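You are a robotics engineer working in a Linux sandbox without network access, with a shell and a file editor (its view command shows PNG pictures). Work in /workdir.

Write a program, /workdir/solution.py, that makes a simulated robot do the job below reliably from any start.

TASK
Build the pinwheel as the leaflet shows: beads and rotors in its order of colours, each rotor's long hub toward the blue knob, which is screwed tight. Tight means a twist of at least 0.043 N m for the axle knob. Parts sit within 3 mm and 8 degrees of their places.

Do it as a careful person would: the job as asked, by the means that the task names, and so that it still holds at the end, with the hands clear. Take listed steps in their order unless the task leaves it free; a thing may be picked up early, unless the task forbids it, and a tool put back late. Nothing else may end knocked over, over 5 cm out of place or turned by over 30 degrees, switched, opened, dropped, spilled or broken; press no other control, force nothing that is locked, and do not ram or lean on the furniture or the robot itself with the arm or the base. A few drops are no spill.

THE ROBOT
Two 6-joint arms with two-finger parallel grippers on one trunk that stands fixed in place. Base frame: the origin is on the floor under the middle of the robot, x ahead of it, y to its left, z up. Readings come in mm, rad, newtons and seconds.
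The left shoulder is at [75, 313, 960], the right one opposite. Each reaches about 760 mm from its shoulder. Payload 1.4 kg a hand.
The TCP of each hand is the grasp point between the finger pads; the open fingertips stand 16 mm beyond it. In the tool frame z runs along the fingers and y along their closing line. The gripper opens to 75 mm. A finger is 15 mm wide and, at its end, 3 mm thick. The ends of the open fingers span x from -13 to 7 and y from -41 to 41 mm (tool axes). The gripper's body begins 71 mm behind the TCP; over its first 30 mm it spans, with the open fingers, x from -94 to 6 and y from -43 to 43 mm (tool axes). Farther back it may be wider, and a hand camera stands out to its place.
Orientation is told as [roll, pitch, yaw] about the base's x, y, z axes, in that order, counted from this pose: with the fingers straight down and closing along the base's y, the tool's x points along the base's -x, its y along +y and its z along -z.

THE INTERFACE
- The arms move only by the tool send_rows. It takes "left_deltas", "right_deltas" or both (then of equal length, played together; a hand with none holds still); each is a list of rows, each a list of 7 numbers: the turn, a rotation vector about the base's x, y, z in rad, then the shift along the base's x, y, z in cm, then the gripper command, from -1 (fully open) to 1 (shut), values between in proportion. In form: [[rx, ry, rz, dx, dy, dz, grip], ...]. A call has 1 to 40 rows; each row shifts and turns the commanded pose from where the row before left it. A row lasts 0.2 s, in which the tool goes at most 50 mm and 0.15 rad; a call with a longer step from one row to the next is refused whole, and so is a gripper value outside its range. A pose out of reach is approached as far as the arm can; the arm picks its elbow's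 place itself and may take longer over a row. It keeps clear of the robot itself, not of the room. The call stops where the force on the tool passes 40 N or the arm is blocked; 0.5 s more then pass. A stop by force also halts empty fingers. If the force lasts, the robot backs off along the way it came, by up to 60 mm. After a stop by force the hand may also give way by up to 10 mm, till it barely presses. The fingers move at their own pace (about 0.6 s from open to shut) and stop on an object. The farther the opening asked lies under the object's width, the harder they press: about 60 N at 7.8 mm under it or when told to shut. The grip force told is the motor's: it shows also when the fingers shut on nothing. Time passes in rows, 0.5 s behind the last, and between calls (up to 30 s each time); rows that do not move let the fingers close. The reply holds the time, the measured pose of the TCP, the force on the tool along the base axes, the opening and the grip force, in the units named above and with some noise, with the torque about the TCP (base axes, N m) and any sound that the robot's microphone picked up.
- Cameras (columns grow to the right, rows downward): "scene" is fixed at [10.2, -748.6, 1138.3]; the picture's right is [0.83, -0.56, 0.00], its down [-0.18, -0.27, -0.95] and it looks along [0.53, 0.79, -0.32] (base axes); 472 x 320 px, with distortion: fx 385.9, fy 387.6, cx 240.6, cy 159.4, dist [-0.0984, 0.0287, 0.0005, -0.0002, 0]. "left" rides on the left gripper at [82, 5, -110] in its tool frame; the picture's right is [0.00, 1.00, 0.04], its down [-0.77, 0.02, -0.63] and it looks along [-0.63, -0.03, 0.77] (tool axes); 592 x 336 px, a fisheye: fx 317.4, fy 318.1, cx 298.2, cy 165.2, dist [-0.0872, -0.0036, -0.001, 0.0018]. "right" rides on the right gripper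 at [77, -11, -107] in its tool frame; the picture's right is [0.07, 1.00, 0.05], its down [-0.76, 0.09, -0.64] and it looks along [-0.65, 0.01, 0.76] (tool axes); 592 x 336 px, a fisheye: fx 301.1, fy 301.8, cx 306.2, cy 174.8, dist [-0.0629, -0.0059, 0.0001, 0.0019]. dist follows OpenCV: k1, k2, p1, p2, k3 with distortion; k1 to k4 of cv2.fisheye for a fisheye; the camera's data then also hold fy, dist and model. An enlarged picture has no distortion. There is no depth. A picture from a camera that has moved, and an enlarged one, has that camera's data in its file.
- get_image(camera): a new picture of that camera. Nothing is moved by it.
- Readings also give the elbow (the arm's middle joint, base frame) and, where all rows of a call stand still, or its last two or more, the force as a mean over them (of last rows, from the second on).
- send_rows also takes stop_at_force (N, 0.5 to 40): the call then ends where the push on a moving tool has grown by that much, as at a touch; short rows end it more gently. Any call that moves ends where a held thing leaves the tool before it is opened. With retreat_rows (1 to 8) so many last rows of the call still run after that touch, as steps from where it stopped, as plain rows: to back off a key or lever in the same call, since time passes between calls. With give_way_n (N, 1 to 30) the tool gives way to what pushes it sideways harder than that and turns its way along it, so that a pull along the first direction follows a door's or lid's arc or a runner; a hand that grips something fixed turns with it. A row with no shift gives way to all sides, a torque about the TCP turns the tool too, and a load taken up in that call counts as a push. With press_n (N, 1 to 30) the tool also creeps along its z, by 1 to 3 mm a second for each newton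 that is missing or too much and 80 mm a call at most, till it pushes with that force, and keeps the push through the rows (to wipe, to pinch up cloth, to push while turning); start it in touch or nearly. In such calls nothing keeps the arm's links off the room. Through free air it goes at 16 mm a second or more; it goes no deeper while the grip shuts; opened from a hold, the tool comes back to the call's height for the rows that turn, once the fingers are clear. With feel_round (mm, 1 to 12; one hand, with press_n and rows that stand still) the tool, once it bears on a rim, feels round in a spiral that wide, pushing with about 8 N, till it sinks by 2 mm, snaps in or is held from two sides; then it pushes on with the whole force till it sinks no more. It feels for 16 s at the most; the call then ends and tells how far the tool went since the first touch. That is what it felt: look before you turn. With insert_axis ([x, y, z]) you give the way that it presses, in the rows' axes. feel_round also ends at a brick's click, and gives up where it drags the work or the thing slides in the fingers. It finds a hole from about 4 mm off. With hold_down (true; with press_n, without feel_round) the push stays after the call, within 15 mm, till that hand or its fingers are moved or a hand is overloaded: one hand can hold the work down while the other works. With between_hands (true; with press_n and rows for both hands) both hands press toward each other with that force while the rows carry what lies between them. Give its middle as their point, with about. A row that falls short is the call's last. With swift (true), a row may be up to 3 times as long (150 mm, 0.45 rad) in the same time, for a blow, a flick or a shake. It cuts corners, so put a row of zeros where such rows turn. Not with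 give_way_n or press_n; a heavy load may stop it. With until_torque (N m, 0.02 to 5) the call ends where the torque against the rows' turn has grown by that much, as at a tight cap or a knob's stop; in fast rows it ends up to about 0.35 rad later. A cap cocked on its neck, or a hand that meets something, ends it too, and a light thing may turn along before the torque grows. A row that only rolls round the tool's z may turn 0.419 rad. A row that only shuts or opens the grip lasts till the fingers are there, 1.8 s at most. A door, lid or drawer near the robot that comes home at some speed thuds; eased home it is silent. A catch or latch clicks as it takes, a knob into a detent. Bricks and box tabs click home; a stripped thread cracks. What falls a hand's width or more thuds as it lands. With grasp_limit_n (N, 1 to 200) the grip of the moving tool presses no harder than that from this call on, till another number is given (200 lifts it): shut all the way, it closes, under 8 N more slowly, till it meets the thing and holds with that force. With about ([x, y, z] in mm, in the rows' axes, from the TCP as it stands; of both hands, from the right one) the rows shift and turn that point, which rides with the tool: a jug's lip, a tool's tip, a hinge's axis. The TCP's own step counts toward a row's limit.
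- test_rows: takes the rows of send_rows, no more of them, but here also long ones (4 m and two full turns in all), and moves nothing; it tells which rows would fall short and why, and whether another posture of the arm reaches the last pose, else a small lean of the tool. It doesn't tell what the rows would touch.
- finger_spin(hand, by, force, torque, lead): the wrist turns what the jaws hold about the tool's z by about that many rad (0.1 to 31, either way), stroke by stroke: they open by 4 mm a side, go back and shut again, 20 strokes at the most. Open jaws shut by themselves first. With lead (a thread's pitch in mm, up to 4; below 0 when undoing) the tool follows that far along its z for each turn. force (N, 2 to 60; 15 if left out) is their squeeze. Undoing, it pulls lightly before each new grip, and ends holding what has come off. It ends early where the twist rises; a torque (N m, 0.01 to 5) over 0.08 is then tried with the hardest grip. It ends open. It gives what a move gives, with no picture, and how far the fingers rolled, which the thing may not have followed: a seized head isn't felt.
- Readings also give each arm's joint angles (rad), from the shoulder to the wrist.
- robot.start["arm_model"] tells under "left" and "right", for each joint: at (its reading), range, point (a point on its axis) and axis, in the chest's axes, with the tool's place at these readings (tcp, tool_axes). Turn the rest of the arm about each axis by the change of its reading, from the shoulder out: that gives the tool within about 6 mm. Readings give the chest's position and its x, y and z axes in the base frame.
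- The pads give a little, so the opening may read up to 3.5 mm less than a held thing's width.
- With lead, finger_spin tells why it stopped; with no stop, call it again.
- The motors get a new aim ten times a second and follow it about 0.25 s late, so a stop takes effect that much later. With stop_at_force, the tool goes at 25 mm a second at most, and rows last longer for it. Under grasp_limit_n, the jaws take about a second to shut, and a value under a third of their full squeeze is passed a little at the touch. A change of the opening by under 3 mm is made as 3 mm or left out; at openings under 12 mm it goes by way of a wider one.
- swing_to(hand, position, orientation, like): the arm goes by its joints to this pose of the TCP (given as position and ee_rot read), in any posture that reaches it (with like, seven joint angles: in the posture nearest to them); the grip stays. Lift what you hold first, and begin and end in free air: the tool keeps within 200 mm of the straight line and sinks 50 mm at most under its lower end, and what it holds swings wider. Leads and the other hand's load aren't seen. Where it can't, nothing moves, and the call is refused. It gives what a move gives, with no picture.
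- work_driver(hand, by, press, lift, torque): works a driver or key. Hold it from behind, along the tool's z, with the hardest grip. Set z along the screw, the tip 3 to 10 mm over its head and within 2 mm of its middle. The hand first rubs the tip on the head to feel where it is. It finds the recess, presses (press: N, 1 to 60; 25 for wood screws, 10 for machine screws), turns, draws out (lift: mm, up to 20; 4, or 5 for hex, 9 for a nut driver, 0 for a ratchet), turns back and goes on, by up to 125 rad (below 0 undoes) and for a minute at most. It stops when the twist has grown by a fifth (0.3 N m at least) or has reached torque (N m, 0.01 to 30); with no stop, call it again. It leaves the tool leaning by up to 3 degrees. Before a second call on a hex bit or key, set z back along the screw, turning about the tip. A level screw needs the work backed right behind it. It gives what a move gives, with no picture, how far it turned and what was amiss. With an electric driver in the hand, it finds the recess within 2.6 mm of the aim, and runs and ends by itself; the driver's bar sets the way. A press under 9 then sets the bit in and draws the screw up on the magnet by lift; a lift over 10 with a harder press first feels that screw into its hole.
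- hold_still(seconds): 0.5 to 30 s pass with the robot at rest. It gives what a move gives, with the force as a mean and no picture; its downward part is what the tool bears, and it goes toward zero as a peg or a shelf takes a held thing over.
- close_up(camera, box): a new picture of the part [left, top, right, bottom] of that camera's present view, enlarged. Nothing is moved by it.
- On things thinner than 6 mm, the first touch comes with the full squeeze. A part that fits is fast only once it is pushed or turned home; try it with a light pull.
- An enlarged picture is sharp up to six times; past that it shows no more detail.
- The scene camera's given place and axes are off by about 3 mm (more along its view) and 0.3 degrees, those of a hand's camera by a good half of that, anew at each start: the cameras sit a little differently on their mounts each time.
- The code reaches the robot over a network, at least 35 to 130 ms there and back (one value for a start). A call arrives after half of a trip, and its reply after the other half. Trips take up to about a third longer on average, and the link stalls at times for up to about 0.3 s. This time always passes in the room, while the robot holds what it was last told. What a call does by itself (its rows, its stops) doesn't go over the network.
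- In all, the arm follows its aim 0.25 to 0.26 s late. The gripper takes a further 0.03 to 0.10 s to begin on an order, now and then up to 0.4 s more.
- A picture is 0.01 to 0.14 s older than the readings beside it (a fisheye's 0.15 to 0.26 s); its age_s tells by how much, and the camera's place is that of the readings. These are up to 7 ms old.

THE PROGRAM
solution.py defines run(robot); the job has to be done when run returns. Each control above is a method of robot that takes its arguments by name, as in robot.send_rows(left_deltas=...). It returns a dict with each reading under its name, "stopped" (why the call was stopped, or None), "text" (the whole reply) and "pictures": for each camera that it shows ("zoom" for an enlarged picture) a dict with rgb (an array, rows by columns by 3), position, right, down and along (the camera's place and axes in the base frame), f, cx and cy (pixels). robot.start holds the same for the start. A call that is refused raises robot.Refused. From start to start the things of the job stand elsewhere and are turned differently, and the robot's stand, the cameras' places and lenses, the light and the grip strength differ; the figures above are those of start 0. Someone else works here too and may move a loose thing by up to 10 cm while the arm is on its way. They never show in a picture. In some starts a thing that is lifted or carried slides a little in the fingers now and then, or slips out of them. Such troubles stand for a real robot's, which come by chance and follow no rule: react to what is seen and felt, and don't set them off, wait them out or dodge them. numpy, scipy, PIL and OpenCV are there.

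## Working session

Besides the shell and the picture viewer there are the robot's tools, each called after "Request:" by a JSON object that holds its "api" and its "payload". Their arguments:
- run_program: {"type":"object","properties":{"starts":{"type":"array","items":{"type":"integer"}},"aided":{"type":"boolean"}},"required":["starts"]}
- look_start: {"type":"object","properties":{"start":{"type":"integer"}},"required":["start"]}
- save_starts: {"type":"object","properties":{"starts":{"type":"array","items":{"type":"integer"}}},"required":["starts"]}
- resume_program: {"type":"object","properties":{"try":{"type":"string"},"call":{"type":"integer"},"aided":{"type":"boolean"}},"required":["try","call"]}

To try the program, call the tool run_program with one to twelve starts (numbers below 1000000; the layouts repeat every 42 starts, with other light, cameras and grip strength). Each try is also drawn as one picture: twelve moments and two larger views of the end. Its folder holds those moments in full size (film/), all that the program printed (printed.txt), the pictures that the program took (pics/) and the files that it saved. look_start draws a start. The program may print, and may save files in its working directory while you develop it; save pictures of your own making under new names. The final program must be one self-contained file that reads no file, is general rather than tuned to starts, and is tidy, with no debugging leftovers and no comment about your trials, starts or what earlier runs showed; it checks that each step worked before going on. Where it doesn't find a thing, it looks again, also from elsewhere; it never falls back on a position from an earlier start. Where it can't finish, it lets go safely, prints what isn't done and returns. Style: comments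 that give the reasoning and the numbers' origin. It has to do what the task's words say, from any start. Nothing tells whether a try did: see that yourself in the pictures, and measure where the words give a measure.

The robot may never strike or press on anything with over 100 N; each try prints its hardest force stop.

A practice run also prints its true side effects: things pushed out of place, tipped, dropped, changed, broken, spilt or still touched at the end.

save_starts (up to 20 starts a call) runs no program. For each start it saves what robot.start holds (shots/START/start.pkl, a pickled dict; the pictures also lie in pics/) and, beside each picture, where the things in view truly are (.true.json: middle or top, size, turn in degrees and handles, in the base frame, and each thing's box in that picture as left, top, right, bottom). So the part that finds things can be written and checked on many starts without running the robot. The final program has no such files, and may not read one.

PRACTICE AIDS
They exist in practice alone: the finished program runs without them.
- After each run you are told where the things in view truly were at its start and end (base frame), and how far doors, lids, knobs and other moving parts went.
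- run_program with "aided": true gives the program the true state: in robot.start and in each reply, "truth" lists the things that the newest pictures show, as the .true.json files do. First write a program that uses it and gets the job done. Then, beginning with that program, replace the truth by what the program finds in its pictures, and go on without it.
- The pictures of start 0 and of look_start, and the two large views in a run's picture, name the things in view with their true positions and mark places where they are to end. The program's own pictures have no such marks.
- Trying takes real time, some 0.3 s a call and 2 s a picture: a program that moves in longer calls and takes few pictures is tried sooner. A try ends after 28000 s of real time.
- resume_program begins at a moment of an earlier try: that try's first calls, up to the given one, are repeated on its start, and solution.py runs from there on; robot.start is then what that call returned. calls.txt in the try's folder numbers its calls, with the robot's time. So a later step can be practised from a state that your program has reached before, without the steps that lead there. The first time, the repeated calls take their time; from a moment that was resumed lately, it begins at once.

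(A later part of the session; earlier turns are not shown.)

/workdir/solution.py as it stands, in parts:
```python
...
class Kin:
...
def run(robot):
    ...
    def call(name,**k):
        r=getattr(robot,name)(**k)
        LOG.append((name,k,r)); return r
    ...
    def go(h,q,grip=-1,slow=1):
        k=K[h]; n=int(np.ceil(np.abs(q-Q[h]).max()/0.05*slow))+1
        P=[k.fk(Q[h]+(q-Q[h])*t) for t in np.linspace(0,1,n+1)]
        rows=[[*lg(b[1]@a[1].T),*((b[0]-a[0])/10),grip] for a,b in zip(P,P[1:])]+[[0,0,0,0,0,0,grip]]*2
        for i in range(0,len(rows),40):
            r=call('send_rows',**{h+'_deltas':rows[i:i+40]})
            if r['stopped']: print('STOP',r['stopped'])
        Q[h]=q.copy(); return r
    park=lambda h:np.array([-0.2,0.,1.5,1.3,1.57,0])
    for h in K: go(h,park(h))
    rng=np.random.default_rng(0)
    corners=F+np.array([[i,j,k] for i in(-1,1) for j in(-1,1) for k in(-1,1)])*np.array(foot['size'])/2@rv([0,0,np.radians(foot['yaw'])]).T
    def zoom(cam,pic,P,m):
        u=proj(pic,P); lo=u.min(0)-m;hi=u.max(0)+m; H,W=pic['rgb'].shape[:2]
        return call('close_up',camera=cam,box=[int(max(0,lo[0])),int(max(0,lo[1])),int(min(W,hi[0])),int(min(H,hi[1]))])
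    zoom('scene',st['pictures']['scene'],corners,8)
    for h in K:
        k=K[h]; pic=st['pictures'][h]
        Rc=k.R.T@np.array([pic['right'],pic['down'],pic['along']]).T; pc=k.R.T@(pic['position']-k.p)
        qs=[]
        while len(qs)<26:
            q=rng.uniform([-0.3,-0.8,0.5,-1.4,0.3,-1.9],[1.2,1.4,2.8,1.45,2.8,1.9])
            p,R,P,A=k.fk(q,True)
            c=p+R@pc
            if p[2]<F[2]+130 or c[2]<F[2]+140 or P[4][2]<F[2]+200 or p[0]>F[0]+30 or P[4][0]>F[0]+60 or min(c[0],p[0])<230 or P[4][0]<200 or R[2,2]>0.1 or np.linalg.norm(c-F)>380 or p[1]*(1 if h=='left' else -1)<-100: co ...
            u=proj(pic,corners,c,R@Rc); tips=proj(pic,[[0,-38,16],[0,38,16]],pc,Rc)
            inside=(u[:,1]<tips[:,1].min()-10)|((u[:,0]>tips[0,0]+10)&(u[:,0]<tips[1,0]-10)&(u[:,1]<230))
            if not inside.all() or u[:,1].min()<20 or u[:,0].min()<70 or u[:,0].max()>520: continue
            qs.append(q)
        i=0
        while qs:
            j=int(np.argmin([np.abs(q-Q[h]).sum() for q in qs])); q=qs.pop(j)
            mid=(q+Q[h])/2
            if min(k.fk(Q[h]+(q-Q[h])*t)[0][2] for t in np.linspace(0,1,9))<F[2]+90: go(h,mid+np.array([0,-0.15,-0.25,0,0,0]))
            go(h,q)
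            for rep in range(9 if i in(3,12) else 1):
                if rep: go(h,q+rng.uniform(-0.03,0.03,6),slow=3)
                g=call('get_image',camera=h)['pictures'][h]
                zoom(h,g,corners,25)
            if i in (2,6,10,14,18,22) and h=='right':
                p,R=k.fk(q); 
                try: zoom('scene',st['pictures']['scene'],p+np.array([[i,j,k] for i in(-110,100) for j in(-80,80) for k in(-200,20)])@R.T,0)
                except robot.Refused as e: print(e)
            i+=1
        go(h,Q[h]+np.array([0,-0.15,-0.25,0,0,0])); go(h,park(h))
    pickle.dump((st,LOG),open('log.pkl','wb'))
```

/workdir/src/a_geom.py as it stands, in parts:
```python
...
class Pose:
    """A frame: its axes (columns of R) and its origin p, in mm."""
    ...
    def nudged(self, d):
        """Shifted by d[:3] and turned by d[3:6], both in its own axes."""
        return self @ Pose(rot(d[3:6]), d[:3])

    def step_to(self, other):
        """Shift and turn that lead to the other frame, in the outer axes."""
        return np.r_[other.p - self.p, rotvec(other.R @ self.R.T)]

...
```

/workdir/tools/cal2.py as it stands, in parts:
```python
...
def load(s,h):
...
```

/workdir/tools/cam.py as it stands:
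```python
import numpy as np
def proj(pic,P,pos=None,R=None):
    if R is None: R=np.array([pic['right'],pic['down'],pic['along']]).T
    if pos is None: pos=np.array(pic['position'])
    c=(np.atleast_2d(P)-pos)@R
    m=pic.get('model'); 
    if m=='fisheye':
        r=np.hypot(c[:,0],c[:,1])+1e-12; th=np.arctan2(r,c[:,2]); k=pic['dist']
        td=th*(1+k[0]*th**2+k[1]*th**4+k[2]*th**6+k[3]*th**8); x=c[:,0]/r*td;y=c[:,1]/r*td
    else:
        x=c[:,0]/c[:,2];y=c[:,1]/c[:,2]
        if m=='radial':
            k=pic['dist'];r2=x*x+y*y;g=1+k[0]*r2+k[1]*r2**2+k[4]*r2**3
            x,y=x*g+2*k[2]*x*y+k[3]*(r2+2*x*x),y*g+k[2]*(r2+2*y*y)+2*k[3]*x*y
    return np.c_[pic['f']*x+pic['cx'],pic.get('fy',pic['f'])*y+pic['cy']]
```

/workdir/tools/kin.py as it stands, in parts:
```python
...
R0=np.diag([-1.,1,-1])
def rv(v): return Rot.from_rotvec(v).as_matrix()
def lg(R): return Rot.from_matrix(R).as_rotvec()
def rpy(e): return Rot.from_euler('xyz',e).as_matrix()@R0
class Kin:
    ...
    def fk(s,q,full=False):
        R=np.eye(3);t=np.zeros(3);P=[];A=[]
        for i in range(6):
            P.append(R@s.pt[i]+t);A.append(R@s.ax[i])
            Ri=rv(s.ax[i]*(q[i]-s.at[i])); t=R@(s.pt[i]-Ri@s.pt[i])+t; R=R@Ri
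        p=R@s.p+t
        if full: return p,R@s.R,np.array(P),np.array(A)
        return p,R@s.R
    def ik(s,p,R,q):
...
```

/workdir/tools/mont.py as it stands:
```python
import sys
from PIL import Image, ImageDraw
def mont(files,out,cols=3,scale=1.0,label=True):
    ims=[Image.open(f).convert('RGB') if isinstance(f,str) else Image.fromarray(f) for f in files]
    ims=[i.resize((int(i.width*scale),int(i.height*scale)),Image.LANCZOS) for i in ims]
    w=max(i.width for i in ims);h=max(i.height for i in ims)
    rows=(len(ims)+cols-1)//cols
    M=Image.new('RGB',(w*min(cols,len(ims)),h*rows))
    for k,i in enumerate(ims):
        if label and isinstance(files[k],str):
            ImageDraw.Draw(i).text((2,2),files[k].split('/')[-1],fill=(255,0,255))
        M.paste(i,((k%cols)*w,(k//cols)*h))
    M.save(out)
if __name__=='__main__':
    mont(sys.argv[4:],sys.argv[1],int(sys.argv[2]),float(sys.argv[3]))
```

```bash
cd /workdir; cat > tools/cal3.py <<'EOF'
exec(open('/workdir/tools/cal2.py').read().split("if __name__")[0])
def mom(k,q):
    p,R,P,A=k.fk(q,True)
    ms=[(1,1.47,(P[1]+P[2])/2),(2,0.98,(P[2]+P[3])/2),(3,0.47,(P[3]+3*P[4])/4),(4,0.40,P[5]),(5,0.6,p+R@[-44,0,-85])]
    return sum(np.cross(c-P[0],[0,0,-9.81*m])/1000 for l,m,c in ms)
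for s in sys.argv[1:]:
    for h in('left','right'):
        st,k,M,F,O,D=load(s,h)
        for o in O: o['m']=mom(k,o['q'])
        print('==',s,h,len(O),np.mean([o['m'] for o in O],0),np.std([o['m'] for o in O],0),np.mean([o['g'] for o in O],0))
        b=list(range(11))+list(range(12,17))+list(range(23,31))
        for name,use in [('nocomp',b),('comp',b+[18,19,20,21]),('+mom',b+[18,19,20,21,31,32])]:
            def res(y,raw=False):
                x=np.zeros(33);x[use]=y; out=[]
                Mx=M.nudged(np.r_[x[5:8],x[8:11]/1e3]); B=Pose(p=k.pt[0])
                for o in O:
                    p,R=k.fk(o['q']+(x[11:17]+x[17:23]*o['g']+x[23:29]*np.tanh(o['dq']/0.006))/1e3)
                    T=B.nudged(np.r_[x[:3],(x[29:31]+x[31:33]*o['m'][:2])/1e3,x[3]/1e3])@B.inv()@Pose(R,p)
                    Tt=F@Pose(o['seen'].R,o['seen'].p*(1+x[4]/100)).inv()@Mx.inv()
                    d=T.step_to(Tt); out.append(np.r_[d[:3],d[3:]*200])
                if raw: return np.array(out),x
                return np.r_[np.ravel(out),x[:3]/50,x[3]/50,x[5:8]/3,x[8:11]/30,x[11:17]/300,x[17:]/30]
            r=least_squares(res,np.zeros(len(use)),loss='soft_l1',f_scale=0.5,max_nfev=40,x_scale='jac'); e,x=res(r.x,True)
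            print(name,'mad',np.median(np.abs(e[:,:3]),0)*1.48,'deg',e[:,3:].std(0)/200/DEG,'base',x[:5],x[29:],'comp',x[18:22])
        if s=='6' and h=='left':
            for o,ee in zip(O,e):
                if np.abs(ee).max()>1.2: print(o['q'],o['qr']-o['q'],ee)
EOF
python3 tools/cal3.py 0 5 6
```

```text
== 0 left 41 [5.27 9.24 0.  ] [3.35 1.6  0.  ] [ 0.   10.39  5.15  0.58  0.02 -0.  ]
nocomp mad [0.35 0.32 0.44] deg [0.1  0.1  0.07] base [ 1.41  2.69  0.46 10.16  0.46] [ 7.68 -8.91  0.    0.  ] comp [0. 0. 0. 0.]
comp mad [0.26 0.19 0.32] deg [0.07 0.08 0.05] base [ 2.18  2.31 -1.23 10.19  0.51] [  3.03 -17.49   0.     0.  ] comp [ 0.66  1.32  8.17 12.85]
+mom mad [0.26 0.17 0.25] deg [0.07 0.09 0.05] base [ 0.67  3.13 -0.14 10.36  0.81] [  1.2  -18.37   3.35   3.24] comp [-2.75  1.15  7.32 11.75]
== 0 right 42 [-4.23  9.66  0.  ] [3.01 2.45 0.  ] [ 0.   10.34  5.16  0.59  0.07 -0.  ]
nocomp mad [0.29 0.34 0.33] deg [0.08 0.09 0.07] base [-1.97 -2.84  1.98 -1.15  0.36] [-5.03 -6.81  0.    0.  ] comp [0. 0. 0. 0.]
comp mad [0.22 0.29 0.25] deg [0.07 0.08 0.06] base [-1.43 -2.58  1.   -1.11  0.2 ] [ -1.71 -13.43   0.     0.  ] comp [0.42 1.19 4.06 9.25]
+mom mad [0.23 0.23 0.26] deg [0.06 0.08 0.06] base [-1.5  -2.59  1.17 -0.69  0.22] [ 0.37 -9.59  0.29 -0.18] comp [0.48 1.27 4.2  8.89]
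== 5 left 32 [2.58 6.67 0.  ] [2.02 1.45 0.  ] [0.   6.58 5.23 0.81 0.07 0.  ]
nocomp mad [0.37 0.51 0.27] deg [0.06 0.07 0.08] base [-19.11   4.26   3.13   6.66   0.49] [ 7.93 -7.88  0.    0.  ] comp [0. 0. 0. 0.]
comp mad [0.27 0.39 0.3 ] deg [0.05 0.06 0.06] base [-18.06   4.14   2.99   6.17   0.5 ] [  5.79 -14.92   0.     0.  ] comp [ 0.29  0.42  1.97 18.  ]
+mom mad [0.28 0.41 0.19] deg [0.06 0.06 0.06] base [-16.4    3.4    1.94   4.8    0.08] [ 5.69 -5.34 -3.99 -4.81] comp [ 5.06  0.99  2.39 17.88]
== 5 right 42 [-5.96  7.76  0.  ] [2.17 1.82 0.  ] [0.   9.24 5.22 0.75 0.01 0.  ]
nocomp mad [0.4  0.35 0.31] deg [0.06 0.07 0.1 ] base [-4.44  3.4   0.83  0.91  0.58] [-5.29 -3.71  0.    0.  ] comp [0. 0. 0. 0.]
comp mad [0.34 0.29 0.23] deg [0.05 0.04 0.07] base [-3.33  4.26 -0.78  0.77  0.33] [  0.16 -11.72   0.     0.  ] comp [ 0.62  0.8   4.63 14.54]
+mom mad [0.33 0.29 0.22] deg [0.05 0.04 0.07] base [-3.34  4.25 -0.78  0.66  0.34] [ -0.09 -12.45   0.03   0.11] comp [ 0.54  0.79  4.69 14.66]
== 6 left 37 [6.75 9.33 0.  ] [1.63 1.82 0.  ] [ 0.   10.96  5.42  0.87  0.12 -0.  ]
nocomp mad [0.35 0.47 0.39] deg [0.07 0.09 0.11] base [11.82 11.52  1.29  4.22  0.73] [ 9.22 -6.27  0.    0.  ] comp [0. 0. 0. 0.]
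comp mad [0.35 0.26 0.32] deg [0.06 0.09 0.05] base [12.67 11.13  0.9   3.59  0.62] [ -3.17 -21.15   0.     0.  ] comp [ 0.44  2.28  2.95 22.17]
+mom mad [0.34 0.29 0.29] deg [0.06 0.08 0.05] base [14.94  8.97 -0.47  3.27  0.22] [  0.59 -17.9   -5.73  -5.69] comp [ 6.31  3.14  2.65 23.15]
[ 0.58  0.7   1.16  0.75  1.5  -0.17] [-0.  0. -0.  0. -0. -0.] [-0.38 -1.26  0.28 -0.   -0.11 -0.62]
[0.32 1.12 0.86 0.94 0.61 0.51] [-0. -0. -0. -0.  0. -0.] [-2.38 -2.1   0.25 -0.42  0.22 -0.3 ]
[0.31 1.25 0.52 1.19 0.64 0.85] [-0.  0. -0.  0.  0.  0.] [-8.65 -6.73 -0.74 -0.23  1.33  0.01]
== 6 right 33 [-2.79  7.56  0.  ] [2.45 1.52 0.  ] [ 0.    7.59  5.06  0.63 -0.11 -0.  ]
nocomp mad [0.58 0.23 0.28] deg [0.07 0.08 0.05] base [-9.4  -1.19  2.93  9.26  0.05] [-2.68 -9.33  0.    0.  ] comp [0. 0. 0. 0.]
comp mad [0.18 0.29 0.26] deg [0.07 0.04 0.05] base [-8.68 -1.06  1.81  9.59 -0.02] [ -0.43 -17.93   0.     0.  ] comp [ 0.82  0.84  7.22 11.59]
+mom mad [0.18 0.28 0.25] deg [0.07 0.04 0.06] base [-8.39 -1.    1.49  9.46 -0.04] [ -0.85 -20.65  -0.47  -0.19] comp [ 1.1   0.75  7.26 12.63]
```

```bash
cd /workdir; cat > tools/cal4.py <<'EOF'
exec(open('/workdir/tools/cal2.py').read().split("if __name__")[0])
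np.set_printoptions(precision=1)
for s,h in[('6','left'),('5','left')]:
        st,k,M,F,O,D=load(s,h)
        print(s,h)
        for o in O:
            if np.abs(o['dq']).max()<0.08: continue
            p,R=k.fk(o['q']); T=Pose(R,p); Tt=F@Pose(o['seen'].R,o['seen'].p*1.005).inv()@M.inv(); d=T.step_to(Tt)
            print(o['read']['time_s'],p.round(),(o['q']/DEG).round(),d[:3],np.linalg.norm(d[:3]).round(1),d[3:]/DEG)
EOF
python3 tools/cal4.py | sed 's/\. / /g; s/  */ /g'
```

```text
6 left
42.5 [499 10 919.] [ 33 40 66 43 86 -10.] [ -7.7 11.3 -10.2] 17.1 [-1.3 6.7 4.9]
45.7 [481 -40 961.] [ 42 45 49 57 90 -34.] [ -6.7 16.1 -13.2] 21.9 [-0.6 6.5 5.2]
48.5 [450 -73 936.] [ 52 57 35 68 108 -43.] [ -3.8 20.1 -15.2] 25.5 [-0.4 4.7 5.6]
52.5 [532 6 934.] [ 31 52 41 63 73 -59.] [-10.2 15 -12.3] 21.9 [-0.1 7.7 5.2]
81.0 [543 10 921.] [ 29 38 76 36 69 -102.] [ -5.1 18.6 -18.1] 26.4 [-0.6 8.4 4.7]
84.4 [515 -42 899.] [ 43 37 89 15 95 -102.] [ -0.3 20.8 -22.9] 30.9 [-1.2 7 4 ]
90.4 [492 7 911.] [ 36 26 99 15 81 -77.] [ -5.9 15.9 -19.9] 26.1 [-1.1 7.8 3.7]
104.2 [416 -82 903.] [37 31 97 13 72 75.] [ 0.2 11.5 -7.6] 13.8 [0 8.2 3.8]
121.9 [424 -74 933.] [34 33 87 27 65 78.] [ 0.8 10.8 -5.3] 12.1 [0.4 8.5 4 ]
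124.7 [478 -50 893.] [25 44 88 8 48 78.] [ 2.8 10.2 -3.2] 11.1 [-0.1 9.8 2.7]
127.5 [441 -23 883.] [ 24 36 107 -4 48 85.] [ 3.5 10.1 -3.9] 11.4 [-0.5 9.9 2.5]
129.9 [458 -10 885.] [ 19 43 102 -3 37 93.] [ 6.2 10.9 -1.2] 12.5 [-0.2 10.1 1.9]
132.8 [501 13 907.] [ 16 43 92 13 38 106.] [ 7.5 10.7 -1.8] 13.2 [-0.8 10 2.5]
137.6 [484 -47 892.] [25 47 77 22 51 61.] [ 2.6 11.7 -1.8] 12.2 [-0.1 9.5 3.7]
142.2 [396 -78 904.] [46 41 67 51 96 49.] [-1.9 14 -9.8] 17.2 [0.3 5.7 5.8]
144.9 [398 -70 909.] [ 49 40 68 49 103 29.] [ -3.5 15 -12.1] 19.6 [-0.2 5.4 5.5]
151.2 [355 -92 886.] [ 59 41 72 56 122 95.] [ 3.9 17.9 -11.8] 21.8 [-0.3 3 5.5]
161.8 [377 -89 903.] [ 67 46 75 35 140 -25.] [ 4.6 20.2 -19.3] 28.3 [-1.7 3.1 3.2]
167.6 [395 -88 899.] [ 68 48 94 -2 154 -87.] [ 13.3 18.2 -20.2] 30.2 [-2.2 2.7 0.7]
178.6 [489 1 877.] [18 64 50 54 35 29.] [-1.5 6.6 5.4] 8.7 [0.8 9.9 3.3]
181.4 [510 -4 906.] [18 71 30 68 36 49.] [-5.4 1.5 3.6] 6.7 [ 0.7 10.2 3.6]
5 left
15.2 [404 191 974.] [ 28 13 93 57 114 5.] [-4.6 -8 1.7] 9.3 [-4 -3.7 1 ]
19.0 [353 59 942.] [ 35 9 105 39 83 12.] [-5.7 -7.6 6 ] 11.2 [-3.6 -2.6 0.9]
22.3 [414 122 883.] [ 17 18 110 29 77 40.] [-3.9 -4 8.4] 10.1 [-2.8 -3.7 0.8]
26.9 [372 135 945.] [ 15 -2 122 35 78 83.] [-4.5 -4.5 11.2] 12.9 [-2.8 -3.9 0.6]
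46.4 [475 100 881.] [15 38 81 54 75 90.] [-2.1 -3.5 5.6] 7.0 [-2.5 -4 1.3]
50.1 [348 59 944.] [ 41 16 94 58 106 67.] [ -6 -12.4 2.2] 14.0 [-4.5 -2.4 1.4]
56.1 [ 477 154 1000.] [ -0 17 105 21 42 63.] [-10.6 2 12.8] 16.8 [-1.4 -3.6 -0 ]
60.1 [458 239 889.] [-14 25 125 5 38 98.] [-10.4 3.5 14.1] 17.8 [-0.6 -4.2 0.2]
64.6 [348 161 887.] [ -4 13 159 -39 38 90.] [-14.3 3 15 ] 21.0 [-1.2 -3.9 -0.1]
68.0 [ 424 167 1004.] [ 1 -8 140 -14 57 81.] [-14.7 1.3 17 ] 22.5 [-1.6 -4 -0.5]
107.2 [371 181 913.] [ 27 2 120 34 95 -26.] [-4.1 -6 5.6] 9.2 [-3.8 -3.4 0.9]
109.4 [368 158 905.] [ 35 5 120 32 102 -36.] [-5.7 -6.9 4 ] 9.7 [-4.2 -2.8 1 ]
111.3 [437 171 952.] [ 30 5 114 24 108 -41.] [-6.8 -7.3 7.5] 12.5 [-4.1 -3.3 0.1]
114.1 [468 78 903.] [ 42 24 107 14 115 -59.] [-7.2 -4.6 5.9] 10.4 [-4.5 -2.4 0.3]
129.0 [501 130 956.] [ 21 15 101 32 74 -101.] [-5.6 -4.2 12.5] 14.3 [-2.9 -3.4 0.5]
138.1 [429 80 882.] [ 34 45 65 68 94 -21.] [-4.4 -6.9 -3 ] 8.7 [-3.8 -2.9 1.7]
142.5 [452 147 982.] [ 8 37 61 75 54 6.] [-2.9 -1 2.1] 3.7 [-1.7 -3.8 1.2]
149.5 [414 12 937.] [ 56 45 66 72 128 -72.] [-11.2 -6.7 -7.5] 15.0 [-5 -1.8 1.7]
```

```bash
cd /workdir; python3 - <<'EOF'
import pickle,sys
sys.path.insert(0,'tools')
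from mont import mont
st,L=pickle.load(open('runs/005_start6/log.pkl','rb'))
ims=[]
for i,(n,k,r) in enumerate(L):
    if n=='send_rows' and 165<r['time_s']<192:
        print(r['time_s'],len(list(k.values())[0]),r['left_position'],r['left_joint angles'],r['left_wrist_force'],r['chest position'],r['chest axes'][0],r['stopped'])
        if L[i+2][0]=='close_up' and L[i+1][0]=='get_image': ims.append(L[i+2][2]['pictures']['zoom']['rgb']); print('   ',L[i+1][2]['pictures']['left']['position'],L[i+2][2]['pictures']['zoom']['position'],L[i+2][2]['pictures']['zoom']['f'], [ (t['name'],t['centre']) for t in L[i+2][2]['truth'] if 'foot' in t['name']])
mont(ims[-4:],'v/a.png',4,0.6)
EOF
```

```text
167.6 25 [394.3, -87.7, 898.9] [1.194, 0.833, 0.0, 1.635, -0.033, 2.681, -1.506] [-0.6, -0.3, 1.9] [0.0, 0.1, 960.0] [1.0, 0.0, 0.0] None
    [308.3 -43.  991.3] [308.3 -43.  991.3] 1028.0 [('pinwheel foot', [553.0, -158.0, 747.0])]
173.2 24 [535.8, -103.3, 952.3] [0.759, 0.827, 0.0, 0.993, 0.456, 1.653, -0.506] [-6.3, 4.9, -1.5] [0.0, 0.1, 960.0] [1.0, 0.0, 0.0] None
178.6 24 [489.2, 1.4, 876.9] [0.319, 1.117, 0.0, 0.864, 0.942, 0.607, 0.511] [1.8, -0.3, 1.5] [0.0, 0.1, 960.0] [1.0, 0.0, 0.0] None
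    [428.2  98.5 946.5] [428.1  98.5 946.5] 1088.8 [('pinwheel foot', [553.0, -158.0, 747.0])]
181.4 10 [510.9, -3.9, 906.2] [0.307, 1.246, 0.0, 0.518, 1.187, 0.639, 0.85] [-7.7, 1.5, -0.2] [0.0, 0.1, 960.0] [1.0, 0.0, 0.0] None
    [ 454.9   74.1 1000.1] [ 454.9   74.1 1000.1] 1016.1 [('pinwheel foot', [553.0, -158.0, 747.0])]
184.0 8 [527.8, -8.6, 1044.4] [0.307, 1.051, 0.0, 0.382, 1.138, 0.648, 0.862] [2.7, 0.3, -1.6] [0.0, 0.1, 960.0] [1.0, 0.0, 0.0] None
190.0 27 [356.6, 358.7, 1059.4] [-0.201, 0.012, 0.0, 1.491, 1.299, 1.562, 0.005] [2.8, -0.5, 0.1] [0.0, 0.1, 960.0] [1.0, 0.0, 0.0] None
```

View /workdir/v/a.png

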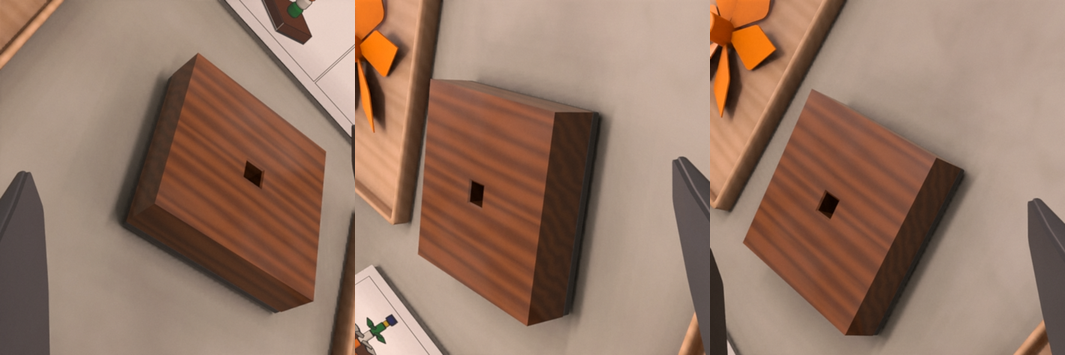

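```bash
cd /workdir; cat tools/kin.py tools/cam.py > solution.py; cat >> solution.py <<'EOF'
import pickle,time
np.set_printoptions(precision=1,suppress=True,linewidth=200)
def run(robot):
    st=robot.start
    foot=[t for t in st['truth'] if t['name']=='pinwheel foot'][0]; F=np.array(foot['centre']); top=foot['foot_top_z'][1]
    h='right'; k=Kin(st,h); C=[k.p.copy(),k.R.copy()]; q=[k.at]
    def mv(p,R=None,n=None,grip=1,tag='',z=0,**kw):
        R=C[1] if R is None else R
        d=np.array(p)-C[0]; w=lg(R@C[1].T); n=n or int(max(np.linalg.norm(d)/20,np.linalg.norm(w)/0.08))+1
        r=robot.send_rows(right_deltas=[[*(w/n),*(d/10/n),grip]]*n+[[0,0,0,0,0,0,grip]]*z,**kw)
        C[0]=np.array(p,float);C[1]=R
        qc,_=k.ik(*C,q[0]); q[0]=qc; qm,_=k.ik(np.array(r['right_position']),rpy(r['right_ee_rot']),qc)
        print(tag,r['time_s'],C[0],'e',np.array(r['right_position'])-C[0],'eq',((qm-qc)*1000).round(),'F',r['right_wrist_force'],r['right_moment'],r['stopped'] or '',r.get('sound',''))
        return r
    P=np.array([F[0]-25,F[1],top+60]); mv(P)
    for i in range(8): mv(C[0]+[1,0,0],n=5,tag='slow')
    for i in range(8): mv(C[0]+[0.3,0,0],n=1,tag='tiny')
    for i in range(6): mv(C[0]+[0,0,-0.5],n=2,tag='tinyz')
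    mv(P-[0,0,20])
    r=mv(P-[0,0,70],n=25,stop_at_force=6,tag='touch'); print(r['text'][:300]); p0=np.array(r['right_position'])
    C[0]=p0; mv(C[0],tag='zero')
    for i in range(8): mv(C[0]-[0,0,2],n=2,tag='press')
    mv(P); mv(P+[20,0,0]);mv(P); mv(P-[20,0,0]); mv(P)
    d=(F-[60,-300,0])*[1,1,0]; d/=np.linalg.norm(d)
    R=rv([0,0,np.arctan2(d[1],d[0])])@rv([0,-0.8,0])@R0
    mv(P,R); mv(p0+[0,0,4])
    for i in range(9): mv(C[0]-[0,0,3],n=2,tag='press45')
    mv(P); mv(P,R0)
    mv([F[0]-100,F[1],top+60]); mv([F[0]-100,F[1],p0[2]-18])
    for i in range(6): r=mv(C[0]+[18,0,0],n=6,tag='push')
    mv(C[0]+[-20,0,0]); mv(C[0]+[-40,0,150])
    r=robot.finger_spin(hand='right',by=6,lead=1,force=5,torque=0.06); print(r['text'])
EOF
```

```text
(no output)
```

Request:
{"api": "run_program", "payload": {"starts": [13], "aided": true}}

```text
start 13: the program ran to its end; ended at 81 s after 63 calls; force stops 0; side effects: none; picture: runs/006_start13/film.png
truly, at the start (base frame, mm): pinwheel foot middle [459.0, -72.0, 748.0], turned -82.0 degrees; square stick middle [419.0, 102.0, 747.0], turned 93.0 degrees; axle block middle [431.0, 186.0, 751.0], turned 120.0 degrees; pinwheel rotor middle [444.0, -280.0, 750.0], turned 149.0 degrees; large bead middle [586.0, 213.0, 747.0], turned -96.0 degrees; pinwheel rotor middle [299.0, -408.0, 750.0], turned -149.0 degrees; large bead middle [428.0, 388.0, 747.0], turned 94.0 degrees; pinwheel rotor middle [339.0, -225.0, 750.0], turned 61.0 degrees; large bead middle [388.0, 315.0, 751.0], turned -46.0 degrees; axle spacer middle [337.0, 168.0, 742.0], turned -77.0 degrees; axle spacer middle [282.0, 213.0, 737.0], turned 139.0 degrees; axle knob middle [507.0, -442.0, 744.0], turned -21.0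 degrees; stick parts tray middle [431.0, 206.0, 742.0], turned -96.0 degrees; rotor tray middle [383.0, -320.0, 740.0], turned -94.0 degrees; pinwheel leaflet middle [729.0, -10.0, 865.0], turned -106.0 degrees
truly, at the end (base frame, mm): pinwheel foot middle [500.0, -70.0, 748.0], turned -80.0 degrees; square stick middle [419.0, 102.0, 747.0], turned 93.0 degrees; axle block middle [431.0, 186.0, 751.0], turned 120.0 degrees; pinwheel rotor middle [444.0, -280.0, 750.0], turned 149.0 degrees; large bead middle [586.0, 213.0, 747.0], turned -96.0 degrees; pinwheel rotor middle [299.0, -408.0, 750.0], turned -149.0 degrees; large bead middle [428.0, 388.0, 747.0], turned 94.0 degrees; pinwheel rotor middle [339.0, -225.0, 750.0], turned 61.0 degrees; large bead middle [388.0, 315.0, 751.0], turned -46.0 degrees; axle spacer middle [337.0, 168.0, 742.0], turned -77.0 degrees; axle spacer middle [282.0, 213.0, 737.0], turned 139.0 degrees; axle knob middle [507.0, -442.0, 744.0], turned -21.0 degrees; stick parts tray middle [431.0, 206.0, 742.0], turned -96.0 degrees; rotor tray middle [383.0, -320.0, 740.0], turned -94.0 degrees; pinwheel leaflet middle [729.0, -10.0, 865.0], turned -106.0 degrees
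1.0] [0.02, -0.04, -0.01]  
press45 58.0 [434.1 -72.2 757.1] e [22.5 16.  25.5] eq [  -0.  -12.   -7. -118.  -10.    6.] F [-1.5, 0.0, 10.8] [-0.01, -0.05, -0.03]  
 59.4 [434. -72. 823.] e [ 2.5  3.  -0.2] eq [ -1.   9.   2. -29.  -8.   5.] F [0.1, -1.2, -3.4] [0.05, 0.01, 0.02]  
 62.6 [434. -72. 823.] e [ 2.2  0.7 -0.3] eq [  3.  -4.   7. -16.   8. -11.] F [-6.0, -3.3, -0.3] [-0.01, -0.04, 0.05]  
 63.9 [359. -72. 823.] e [-3.1 -3.9 -2.2] eq [  0.   7.   1.  13.   6. -16.] F [3.8, 2.2, -1.1] [-0.04, 0.01, 0.05]  
 65.3 [359.  -72.  762.1] e [-0.7 -1.5  1.6] eq [  1.  -1.  -5.  13.   6. -10.] F [0.3, -1.3, 1.6] [-0.01, 0.02, 0.05]  
push 67.1 [377.  -72.  762.1] e [1.4 2.  0. ] eq [ 4. -1. -1. -7.  5.  9.] F [-3.7, -1.8, 0.7] [0.0, -0.01, -0.03]  
push 68.8 [395.  -72.  762.1] e [-6.7  0.8  1.6] eq [  5.  -3.   3.  20. -10.  10.] F [-5.9, -1.4, 0.9] [0.04, -0.01, -0.03]  
push 70.6 [413.  -72.  762.1] e [-16.2  -0.8   4.5] eq [  7.  -7.   7.  56. -25.   9.] F [-9.3, -2.0, 2.4] [0.03, 0.02, -0.03]  
push 72.4 [431.  -72.  762.1] e [-24.6  -2.5   6.9] eq [  7.  -6.   6.  92. -40.   6.] F [-10.8, -2.6, 4.8] [0.02, -0.05, -0.06]  
push 74.2 [449.  -72.  762.1] e [-26.7  -2.2   8.4] eq [  8.  -4.  -1. 109. -40.   8.] F [-11.8, -2.4, 5.5] [0.0, -0.02, -0.06]  
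push 75.9 [467.  -72.  762.1] e [-27.2  -2.3   9.1] eq [  6.  -4.  -2. 113. -45.   5.] F [-10.6, -2.3, 6.3] [-0.02, 0.0, -0.01]  
 76.9 [447.  -72.  762.1] e [-10.    0.3   8.7] eq [ -0.  -8. -11.  57. -33. -10.] F [3.8, 0.7, 11.9] [0.04, -0.06, 0.02]  
 79.0 [407.  -72.  912.1] e [ 3.1  2.4 -3.6] eq [ -0.  13.  -8. -12.  -6. -12.] F [1.4, -0.1, -1.9] [0.03, -0.01, 0.05]  
time_s: 81.1
left_position: [346.1, 190.3, 960.8]
left_ee_rot: [-0.007, -0.005, -0.009]
left_wrist_force: [0.9, 0.3, 0.3]
left_mean force: [0.31, 0.37, 0.15]
left_moment: [0.01, 0.01, 0.01]
left_gripper_width: 75.0
left_grip_force: 0.0
left_joint angles: [0.319, 0.286, 0.0, 1.573, 1.278, 1.566, 0.311]
left_elbow: [150.2, 270.0, 1212.9]
right_position: [407.6, -70.8, 909.2]
right_ee_rot: [0.004, 0.006, 0.011]
right_wrist_force: [2.3, 0.5, -1.1]
right_mean force: [2.07, 0.7, -1.63]
right_moment: [0.01, 0.01, 0.05]
right_gripper_width: 0.0
right_grip_force: 37.0
right_joint angles: [0.529, 0.763, 0.0, 1.054, 1.328, 1.566, 0.518]
right_elbow: [235.0, -198.1, 1151.0]
chest position: [-0.0, -0.2, 960.1]
chest axes: [[1.0, 0.0, 0.0], [0.0, 1.0, 0.0], [0.0, 0.0, 1.0]]
fingers rolled: 0.0
strokes: 0
stopped: the jaws are shut, and hold nothing
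```

```bash
cd /workdir; grep -v -E "^(left_|chest|right_)" runs/006_start13/printed.txt | sed 's/\. / /g; s/  */ /g; s/\[ /[/g; s/, / /g' | cut -c1-200
```

```text
 2.7 [434 -72 823.] e [0.6 1.3 1.2] eq [1 -2 -1 -1 -1 10.] F [-6.0 -2.9 0.2] [-0.04 -0.02 -0.03] 
slow 4.2 [435 -72 823.] e [0.7 1.7 1.4] eq [2 -1 -5 1 0 11.] F [-5.7 -3.7 0.2] [0.04 -0.02 -0.04] 
slow 5.8 [436 -72 823.] e [0.1 2 1.7] eq [3 -3 -2 1 0 12.] F [-7.2 -3.6 -0.5] [0.04 -0.06 -0.05] 
slow 7.4 [437 -72 823.] e [0.6 1.7 1.3] eq [2 -1 -4 1 0 11.] F [-6.2 -2.8 -0.6] [0.01 0.0 -0.04] 
slow 8.9 [438 -72 823.] e [0.1 1.5 1 ] eq [2 -3 2 -3 0 11.] F [-6.6 -2.8 1.0] [0.03 -0.05 -0.02] 
slow 10.5 [439 -72 823.] e [0.9 2.5 2 ] eq [3 1 -11 6 0 12.] F [-5.1 -3.2 1.2] [0.01 -0.03 -0.04] 
slow 12.1 [440 -72 823.] e [0.5 2.2 1.3] eq [3 -0 -5 1 0 12.] F [-5.7 -1.6 -0.8] [0.01 -0.03 -0.04] 
slow 13.7 [441 -72 823.] e [0.7 1.1 1.5] eq [1 -2 -3 0 0 10.] F [-5.7 -2.2 0.4] [-0.02 -0.01 -0.04] 
slow 15.2 [442 -72 823.] e [0.6 0.9 0.6] eq [0 -2 1 -3 0 9.] F [-5.5 -2.7 0.5] [0.0 -0.04 -0.06] 
tiny 16.0 [442.3 -72 823 ] e [0.3 0.9 0.6] eq [1 -4 4 -4 0 10.] F [-6.2 -2.4 0.0] [0.0 -0.02 -0.04] 
tiny 16.8 [442.6 -72 823 ] e [0.9 2.2 0.8] eq [2 0 -5 -1 -0 11.] F [-5.9 -4.0 -0.6] [-0.01 -0.02 -0.03] 
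tiny 17.5 [442.9 -72 823 ] e [1.1 2.2 1.2] eq [2 1 -7 1 -0 11.] F [-6.1 -3.6 0.6] [-0.02 0.0 -0.03] 
tiny 18.3 [443.2 -72 823 ] e [1.7 1.8 1.7] eq [1 3 -13 5 1 10.] F [-7.1 -3.0 -0.3] [0.03 -0.04 -0.02] 
tiny 19.1 [443.5 -72 823 ] e [1.2 1.7 1.7] eq [1 1 -10 4 0 10.] F [-6.4 -3.3 0.9] [-0.01 -0.05 -0.02] 
tiny 19.8 [443.8 -72 823 ] e [0.9 1.7 1.7] eq [2 0 -8 3 0 11.] F [-6.4 -2.6 0.7] [0.02 0.01 -0.04] 
tiny 20.6 [444.1 -72 823 ] e [0.6 1.7 1.7] eq [2 -1 -5 2 0 11.] F [-6.8 -2.0 -0.7] [0.02 -0.02 -0.05] 
tiny 21.4 [444.4 -72 823 ] e [0.3 1.7 1.7] eq [2 -3 -2 1 0 11.] F [-6.2 -2.8 1.3] [-0.01 0.01 -0.06] 
tinyz 22.3 [444.4 -72 822.5] e [0.6 1.6 2 ] eq [2 -2 -5 3 0 11.] F [-5.7 -3.9 0.8] [0.0 -0.03 -0.06] 
tinyz 23.3 [444.4 -72 822 ] e [1.1 1.4 2 ] eq [1 -0 -9 4 0 10.] F [-6.1 -3.7 0.4] [0.04 -0.02 -0.07] 
tinyz 24.3 [444.4 -72 821.5] e [1.1 1.4 2.5] eq [1 -1 -10 6 0 10.] F [-5.8 -2.9 -0.1] [0.04 0.0 -0.05] 
tinyz 25.2 [444.4 -72 821 ] e [0.3 1.1 1.8] eq [1 0 -8 7 1 10.] F [-4.8 -2.6 0.6] [-0.03 0.02 -0.01] 
tinyz 26.2 [444.4 -72 820.5] e [0.3 1.1 2.3] eq [1 -0 -9 8 1 10.] F [-4.9 -2.6 0.2] [0.04 0.01 0.0] 
tinyz 27.2 [444.4 -72 820 ] e [0.3 1.1 2.8] eq [1 -1 -10 10 1 10.] F [-4.6 -2.1 -0.3] [-0.02 -0.01 -0.05] 
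 27.9 [434 -72 803.] e [-3 -3.6 -0.6] eq [-4 12 -15 30 -1 1.] F [5.4 2.3 -1.6] [-0.02 0.03 -0.04] 
touch 31.7 [434 -72 753.] e [0.1 -0.2 27.1] eq [-0 -46 -27 74 1 3.] F [1.9 0.4 3.9] [-0.02 -0.04 -0.01] stopped in row 16 (right hand): the force on the tool changed by as much as was asked; the comma
time_s: 31.7
zero 32.5 [434.1 -72.2 780.1] e [0 0 0.1] eq [0 2 -3 4 1 3.] F [1.3 0.2 3.3] [0.0 -0.03 0.01] 
press 33.5 [434.1 -72.2 778.1] e [0.1 -0.2 1.8] eq [-0 -1 -5 8 1 3.] F [2.2 1.6 4.3] [-0.04 -0.06 0.02] 
press 34.4 [434.1 -72.2 776.1] e [0 -0.2 3.2] eq [-1 -2 -9 15 0 3.] F [1.5 0.9 5.4] [-0.05 -0.03 0.01] 
press 35.4 [434.1 -72.2 774.1] e [0 -0.1 4.8] eq [-0 -4 -11 19 0 3.] F [-5.0 -3.7 5.7] [0.04 -0.06 -0.03] 
press 36.4 [434.1 -72.2 772.1] e [0 -0.1 6.4] eq [-1 -5 -16 27 -0 3.] F [-2.9 -2.2 9.8] [0.01 0.0 -0.05] 
press 37.3 [434.1 -72.2 770.1] e [-0.4 0.3 8 ] eq [1 -10 -13 27 0 3.] F [-2.9 -2.1 12.3] [0.02 -0.08 -0.08] 
press 38.3 [434.1 -72.2 768.1] e [-0.4 0.1 9.7] eq [0 -12 -17 35 -0 2.] F [-1.4 -2.6 15.3] [-0.05 -0.14 -0.01] 
press 39.3 [434.1 -72.2 766.1] e [-0.7 0 11.1] eq [-1 -16 -15 37 -3 3.] F [0.9 -1.2 17.5] [-0.02 -0.03 -0.03] 
press 40.2 [434.1 -72.2 764.1] e [-0.8 0 12.6] eq [-1 -17 -19 43 -4 3.] F [-0.2 -2.6 21.5] [-0.01 -0.13 -0.03] 
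 41.4 [434 -72 823.] e [1.9 2.8 -4.4] eq [2 13 -6 -12 -2 1.] F [0.2 -0.8 -2.8] [0.01 -0.01 0.0] 
 42.4 [454 -72 823.] e [2.6 4.4 -0.7] eq [4 5 -8 -11 -3 15.] F [-5.8 -3.3 0.1] [0.04 0.0 -0.1] 
 43.3 [434 -72 823.] e [-3.1 -0.7 -2.2] eq [1 13 -11 19 -3 -4.] F [6.1 3.4 -0.8] [0.01 0.02 0.05] 
 44.3 [414 -72 823.] e [-3.6 -1.7 -3 ] eq [0 9 -1 12 -3 -8.] F [4.8 2.3 -1.2] [-0.03 0.03 0.0] 
 45.3 [434 -72 823.] e [0.7 2.6 0.9] eq [3 -9 12 -16 -3 11.] F [-4.7 -3.1 0.0] [0.05 -0.04 -0.05] 
 48.4 [434 -72 823.] e [-3 -2.5 -4.6] eq [-1 7 -4 23 4 13.] F [3.2 0.1 -1.2] [-0.03 0.06 -0.06] 
 49.3 [434.1 -72.2 784.1] e [-2 -0.7 1 ] eq [1 -8 -2 21 2 11.] F [-4.0 -0.8 9.0] [-0.11 0.19 -0.09] 
press45 50.3 [434.1 -72.2 781.1] e [1.8 2.1 4.1] eq [1 -8 -2 -3 0 10.] F [-1.9 -0.5 6.2] [-0.01 0.08 -0.05] 
press45 51.2 [434.1 -72.2 778.1] e [4.7 3.4 6.5] eq [0 -8 -3 -16 1 10.] F [-2.2 -1.4 8.1] [0.0 0.06 -0.02] 
press45 52.2 [434.1 -72.2 775.1] e [9.3 6.4 9.3] eq [1 -3 -5 -45 1 11.] F [-2.7 -0.8 6.6] [-0.02 0.06 -0.03] 
press45 53.2 [434.1 -72.2 772.1] e [10.7 7.7 12.2] eq [2 -8 -5 -50 3 11.] F [-0.3 -0.2 5.8] [-0.07 0.04 -0.02] 
press45 54.2 [434.1 -72.2 769.1] e [13.4 9.3 14.9] eq [2 -9 -6 -63 1 9.] F [-1.5 -2.2 8.0] [0.02 0.04 -0.01] 
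press45 55.1 [434.1 -72.2 766.1] e [17.4 10.7 17.7] eq [0 -7 -9 -82 3 7.] F [-0.1 -1.7 8.8] [0.0 0.01 0.02] 
press45 56.1 [434.1 -72.2 763.1] e [19.6 11.3 20.4] eq [-0 -10 -9 -91 5 6.] F [-1.5 -1.5 9.8] [0.08 0.0 0.01] 
press45 57.1 [434.1 -72.2 760.1] e [21.4 13.6 22.7] eq [-2 -9 -9 -105 -4 6.] F [-1.3 -1.0 11.0] [0.02 -0.04 -0.01] 
press45 58.0 [434.1 -72.2 757.1] e [22.5 16 25.5] eq [-0 -12 -7 -118 -10 6.] F [-1.5 0.0 10.8] [-0.01 -0.05 -0.03] 
 59.4 [434 -72 823.] e [2.5 3 -0.2] eq [-1 9 2 -29 -8 5.] F [0.1 -1.2 -3.4] [0.05 0.01 0.02] 
 62.6 [434 -72 823.] e [2.2 0.7 -0.3] eq [3 -4 7 -16 8 -11.] F [-6.0 -3.3 -0.3] [-0.01 -0.04 0.05] 
 63.9 [359 -72 823.] e [-3.1 -3.9 -2.2] eq [0 7 1 13 6 -16.] F [3.8 2.2 -1.1] [-0.04 0.01 0.05] 
 65.3 [359 -72 762.1] e [-0.7 -1.5 1.6] eq [1 -1 -5 13 6 -10.] F [0.3 -1.3 1.6] [-0.01 0.02 0.05] 
push 67.1 [377 -72 762.1] e [1.4 2 0 ] eq [4 -1 -1 -7 5 9.] F [-3.7 -1.8 0.7] [0.0 -0.01 -0.03] 
push 68.8 [395 -72 762.1] e [-6.7 0.8 1.6] eq [5 -3 3 20 -10 10.] F [-5.9 -1.4 0.9] [0.04 -0.01 -0.03] 
push 70.6 [413 -72 762.1] e [-16.2 -0.8 4.5] eq [7 -7 7 56 -25 9.] F [-9.3 -2.0 2.4] [0.03 0.02 -0.03] 
push 72.4 [431 -72 762.1] e [-24.6 -2.5 6.9] eq [7 -6 6 92 -40 6.] F [-10.8 -2.6 4.8] [0.02 -0.05 -0.06] 
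push 74.2 [449 -72 762.1] e [-26.7 -2.2 8.4] eq [8 -4 -1 109 -40 8.] F [-11.8 -2.4 5.5] [0.0 -0.02 -0.06] 
push 75.9 [467 -72 762.1] e [-27.2 -2.3 9.1] eq [6 -4 -2 113 -45 5.] F [-10.6 -2.3 6.3] [-0.02 0.0 -0.01] 
 76.9 [447 -72 762.1] e [-10 0.3 8.7] eq [-0 -8 -11 57 -33 -10.] F [3.8 0.7 11.9] [0.04 -0.06 0.02] 
 79.0 [407 -72 912.1] e [3.1 2.4 -3.6] eq [-0 13 -8 -12 -6 -12.] F [1.4 -0.1 -1.9] [0.03 -0.01 0.05] 
time_s: 81.1
fingers rolled: 0.0
strokes: 0
stopped: the jaws are shut and hold nothing
```

```bash
cd /workdir; python3 - <<'EOF'
s=open('runs/005_start6/solution.py').read()
s=s.replace("    for h in K:\n        k=K[h]; pic","    for h in ['left']:\n        k=K[h]; pic")
s=s.replace("q=rng.uniform([-0.3,-0.8,0.5,","q=rng.uniform([-0.3,0.8,0.35,")
s=s.replace("for rep in range(9 if i in(3,12) else 1):\n                if rep: go(h,q+rng.uniform(-0.03,0.03,6),slow=3)","for rep in range(1):")
s=s.replace("        go(h,Q[h]+np.array([0,-0.15,-0.25,0,0,0])); go(h,park(h))","""        q=np.radians([33,40,66,43,86,-10.]); go(h,q)
        for d in [[.03,0,0]]*14+[[0,.03,0]]*14+[[0,0,-.03]]*14+[[0,0,0]]*3:
            call('send_rows',left_deltas=[[0,0,0,*d,-1]]); g=call('get_image',camera=h)['pictures'][h]; zoom(h,g,corners,25)
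        for q in [[18,64,50,54,35,29],[18,71,30,68,36,49],[18,71,30,68,36,49.1],[18,64,50,54,35,29],[33,40,66,43,86,-10.]]:
            go(h,np.radians(q)); g=call('get_image',camera=h)['pictures'][h]; zoom(h,g,corners,25)
        go(h,Q[h]+np.array([0,-0.15,-0.25,0,0,0])); go(h,park(h))
    h='right';k=K[h]; R=rv([0,0,0.3])@rv([0,-0.6,0])@R0
    for p in [[-110,0,80],[-110,0,18],[-70,0,18],[-30,0,18],[10,0,18],[35,0,18],[0,0,18],[-60,0,150]]:
        go(h,k.ik(F+p,R,np.array([0.3,0.7,1.4,0.6,1.57,0]))[0],grip=1,slow=2)""")
open('solution.py','w').write(s)
EOF
```

```text
(no output)
```

Request:
{"api": "run_program", "payload": {"starts": [6], "aided": true}}

```text
start 6: the program ran to its end; ended at 228 s after 245 calls; force stops 2, the hardest at 42 N; side effects: none; picture: runs/007_start6/film.png
truly, at the start (base frame, mm): pinwheel foot middle [553.0, -158.0, 747.0], turned -84.0 degrees; square stick middle [528.0, 5.0, 747.0], turned 97.0 degrees; axle block middle [505.0, 89.0, 751.0], turned -66.0 degrees; pinwheel rotor middle [515.0, -352.0, 749.0], turned 35.0 degrees; large bead middle [690.0, 176.0, 746.0], turned -150.0 degrees; pinwheel rotor middle [385.0, -504.0, 749.0], turned -55.0 degrees; large bead middle [552.0, 285.0, 746.0], turned -25.0 degrees; pinwheel rotor middle [373.0, -317.0, 749.0], turned 144.0 degrees; large bead middle [421.0, 297.0, 746.0], turned 3.0 degrees; axle spacer middle [503.0, 37.0, 741.0], turned 50.0 degrees; axle spacer middle [373.0, 98.0, 736.0], turned 180.0 degrees; axle knob middle [570.0, -444.0, 743.0], turned -75.0 degrees; stick parts tray middle [519.0, 107.0, 742.0], turned -93.0 degrees; rotor tray middle [464.0, -415.0, 739.0], turned -92.0 degrees
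truly, at the end (base frame, mm): pinwheel foot middle [553.0, -158.0, 747.0], turned -84.0 degrees; square stick middle [528.0, 5.0, 747.0], turned 97.0 degrees; axle block middle [505.0, 89.0, 751.0], turned -66.0 degrees; pinwheel rotor middle [515.0, -352.0, 749.0], turned 35.0 degrees; large bead middle [690.0, 176.0, 746.0], turned -150.0 degrees; pinwheel rotor middle [385.0, -504.0, 749.0], turned -55.0 degrees; large bead middle [552.0, 285.0, 746.0], turned -25.0 degrees; pinwheel rotor middle [373.0, -317.0, 749.0], turned 144.0 degrees; large bead middle [421.0, 297.0, 746.0], turned 3.0 degrees; axle spacer middle [503.0, 37.0, 741.0], turned 50.0 degrees; axle spacer middle [373.0, 98.0, 736.0], turned 180.0 degrees; axle knob middle [570.0, -444.0, 743.0], turned -75.0 degrees; rotor tray middle [464.0, -415.0, 739.0], turned -92.0 degrees; stick parts tray middle [519.0, 107.0, 742.0], turned -93.0 degrees; pinwheel leaflet middle [795.0, -111.0, 865.0], turned -98.0 degrees
STOP stopped in row 9 (right hand): the force on the tool passed its limit at 42 N (the readings are from after the stop); the commanded pose is now the measured one
STOP stopped in row 8 (right hand): the force on the tool passed its limit at 40 N (the readings are from after the stop); the commanded pose is now the measured one
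```

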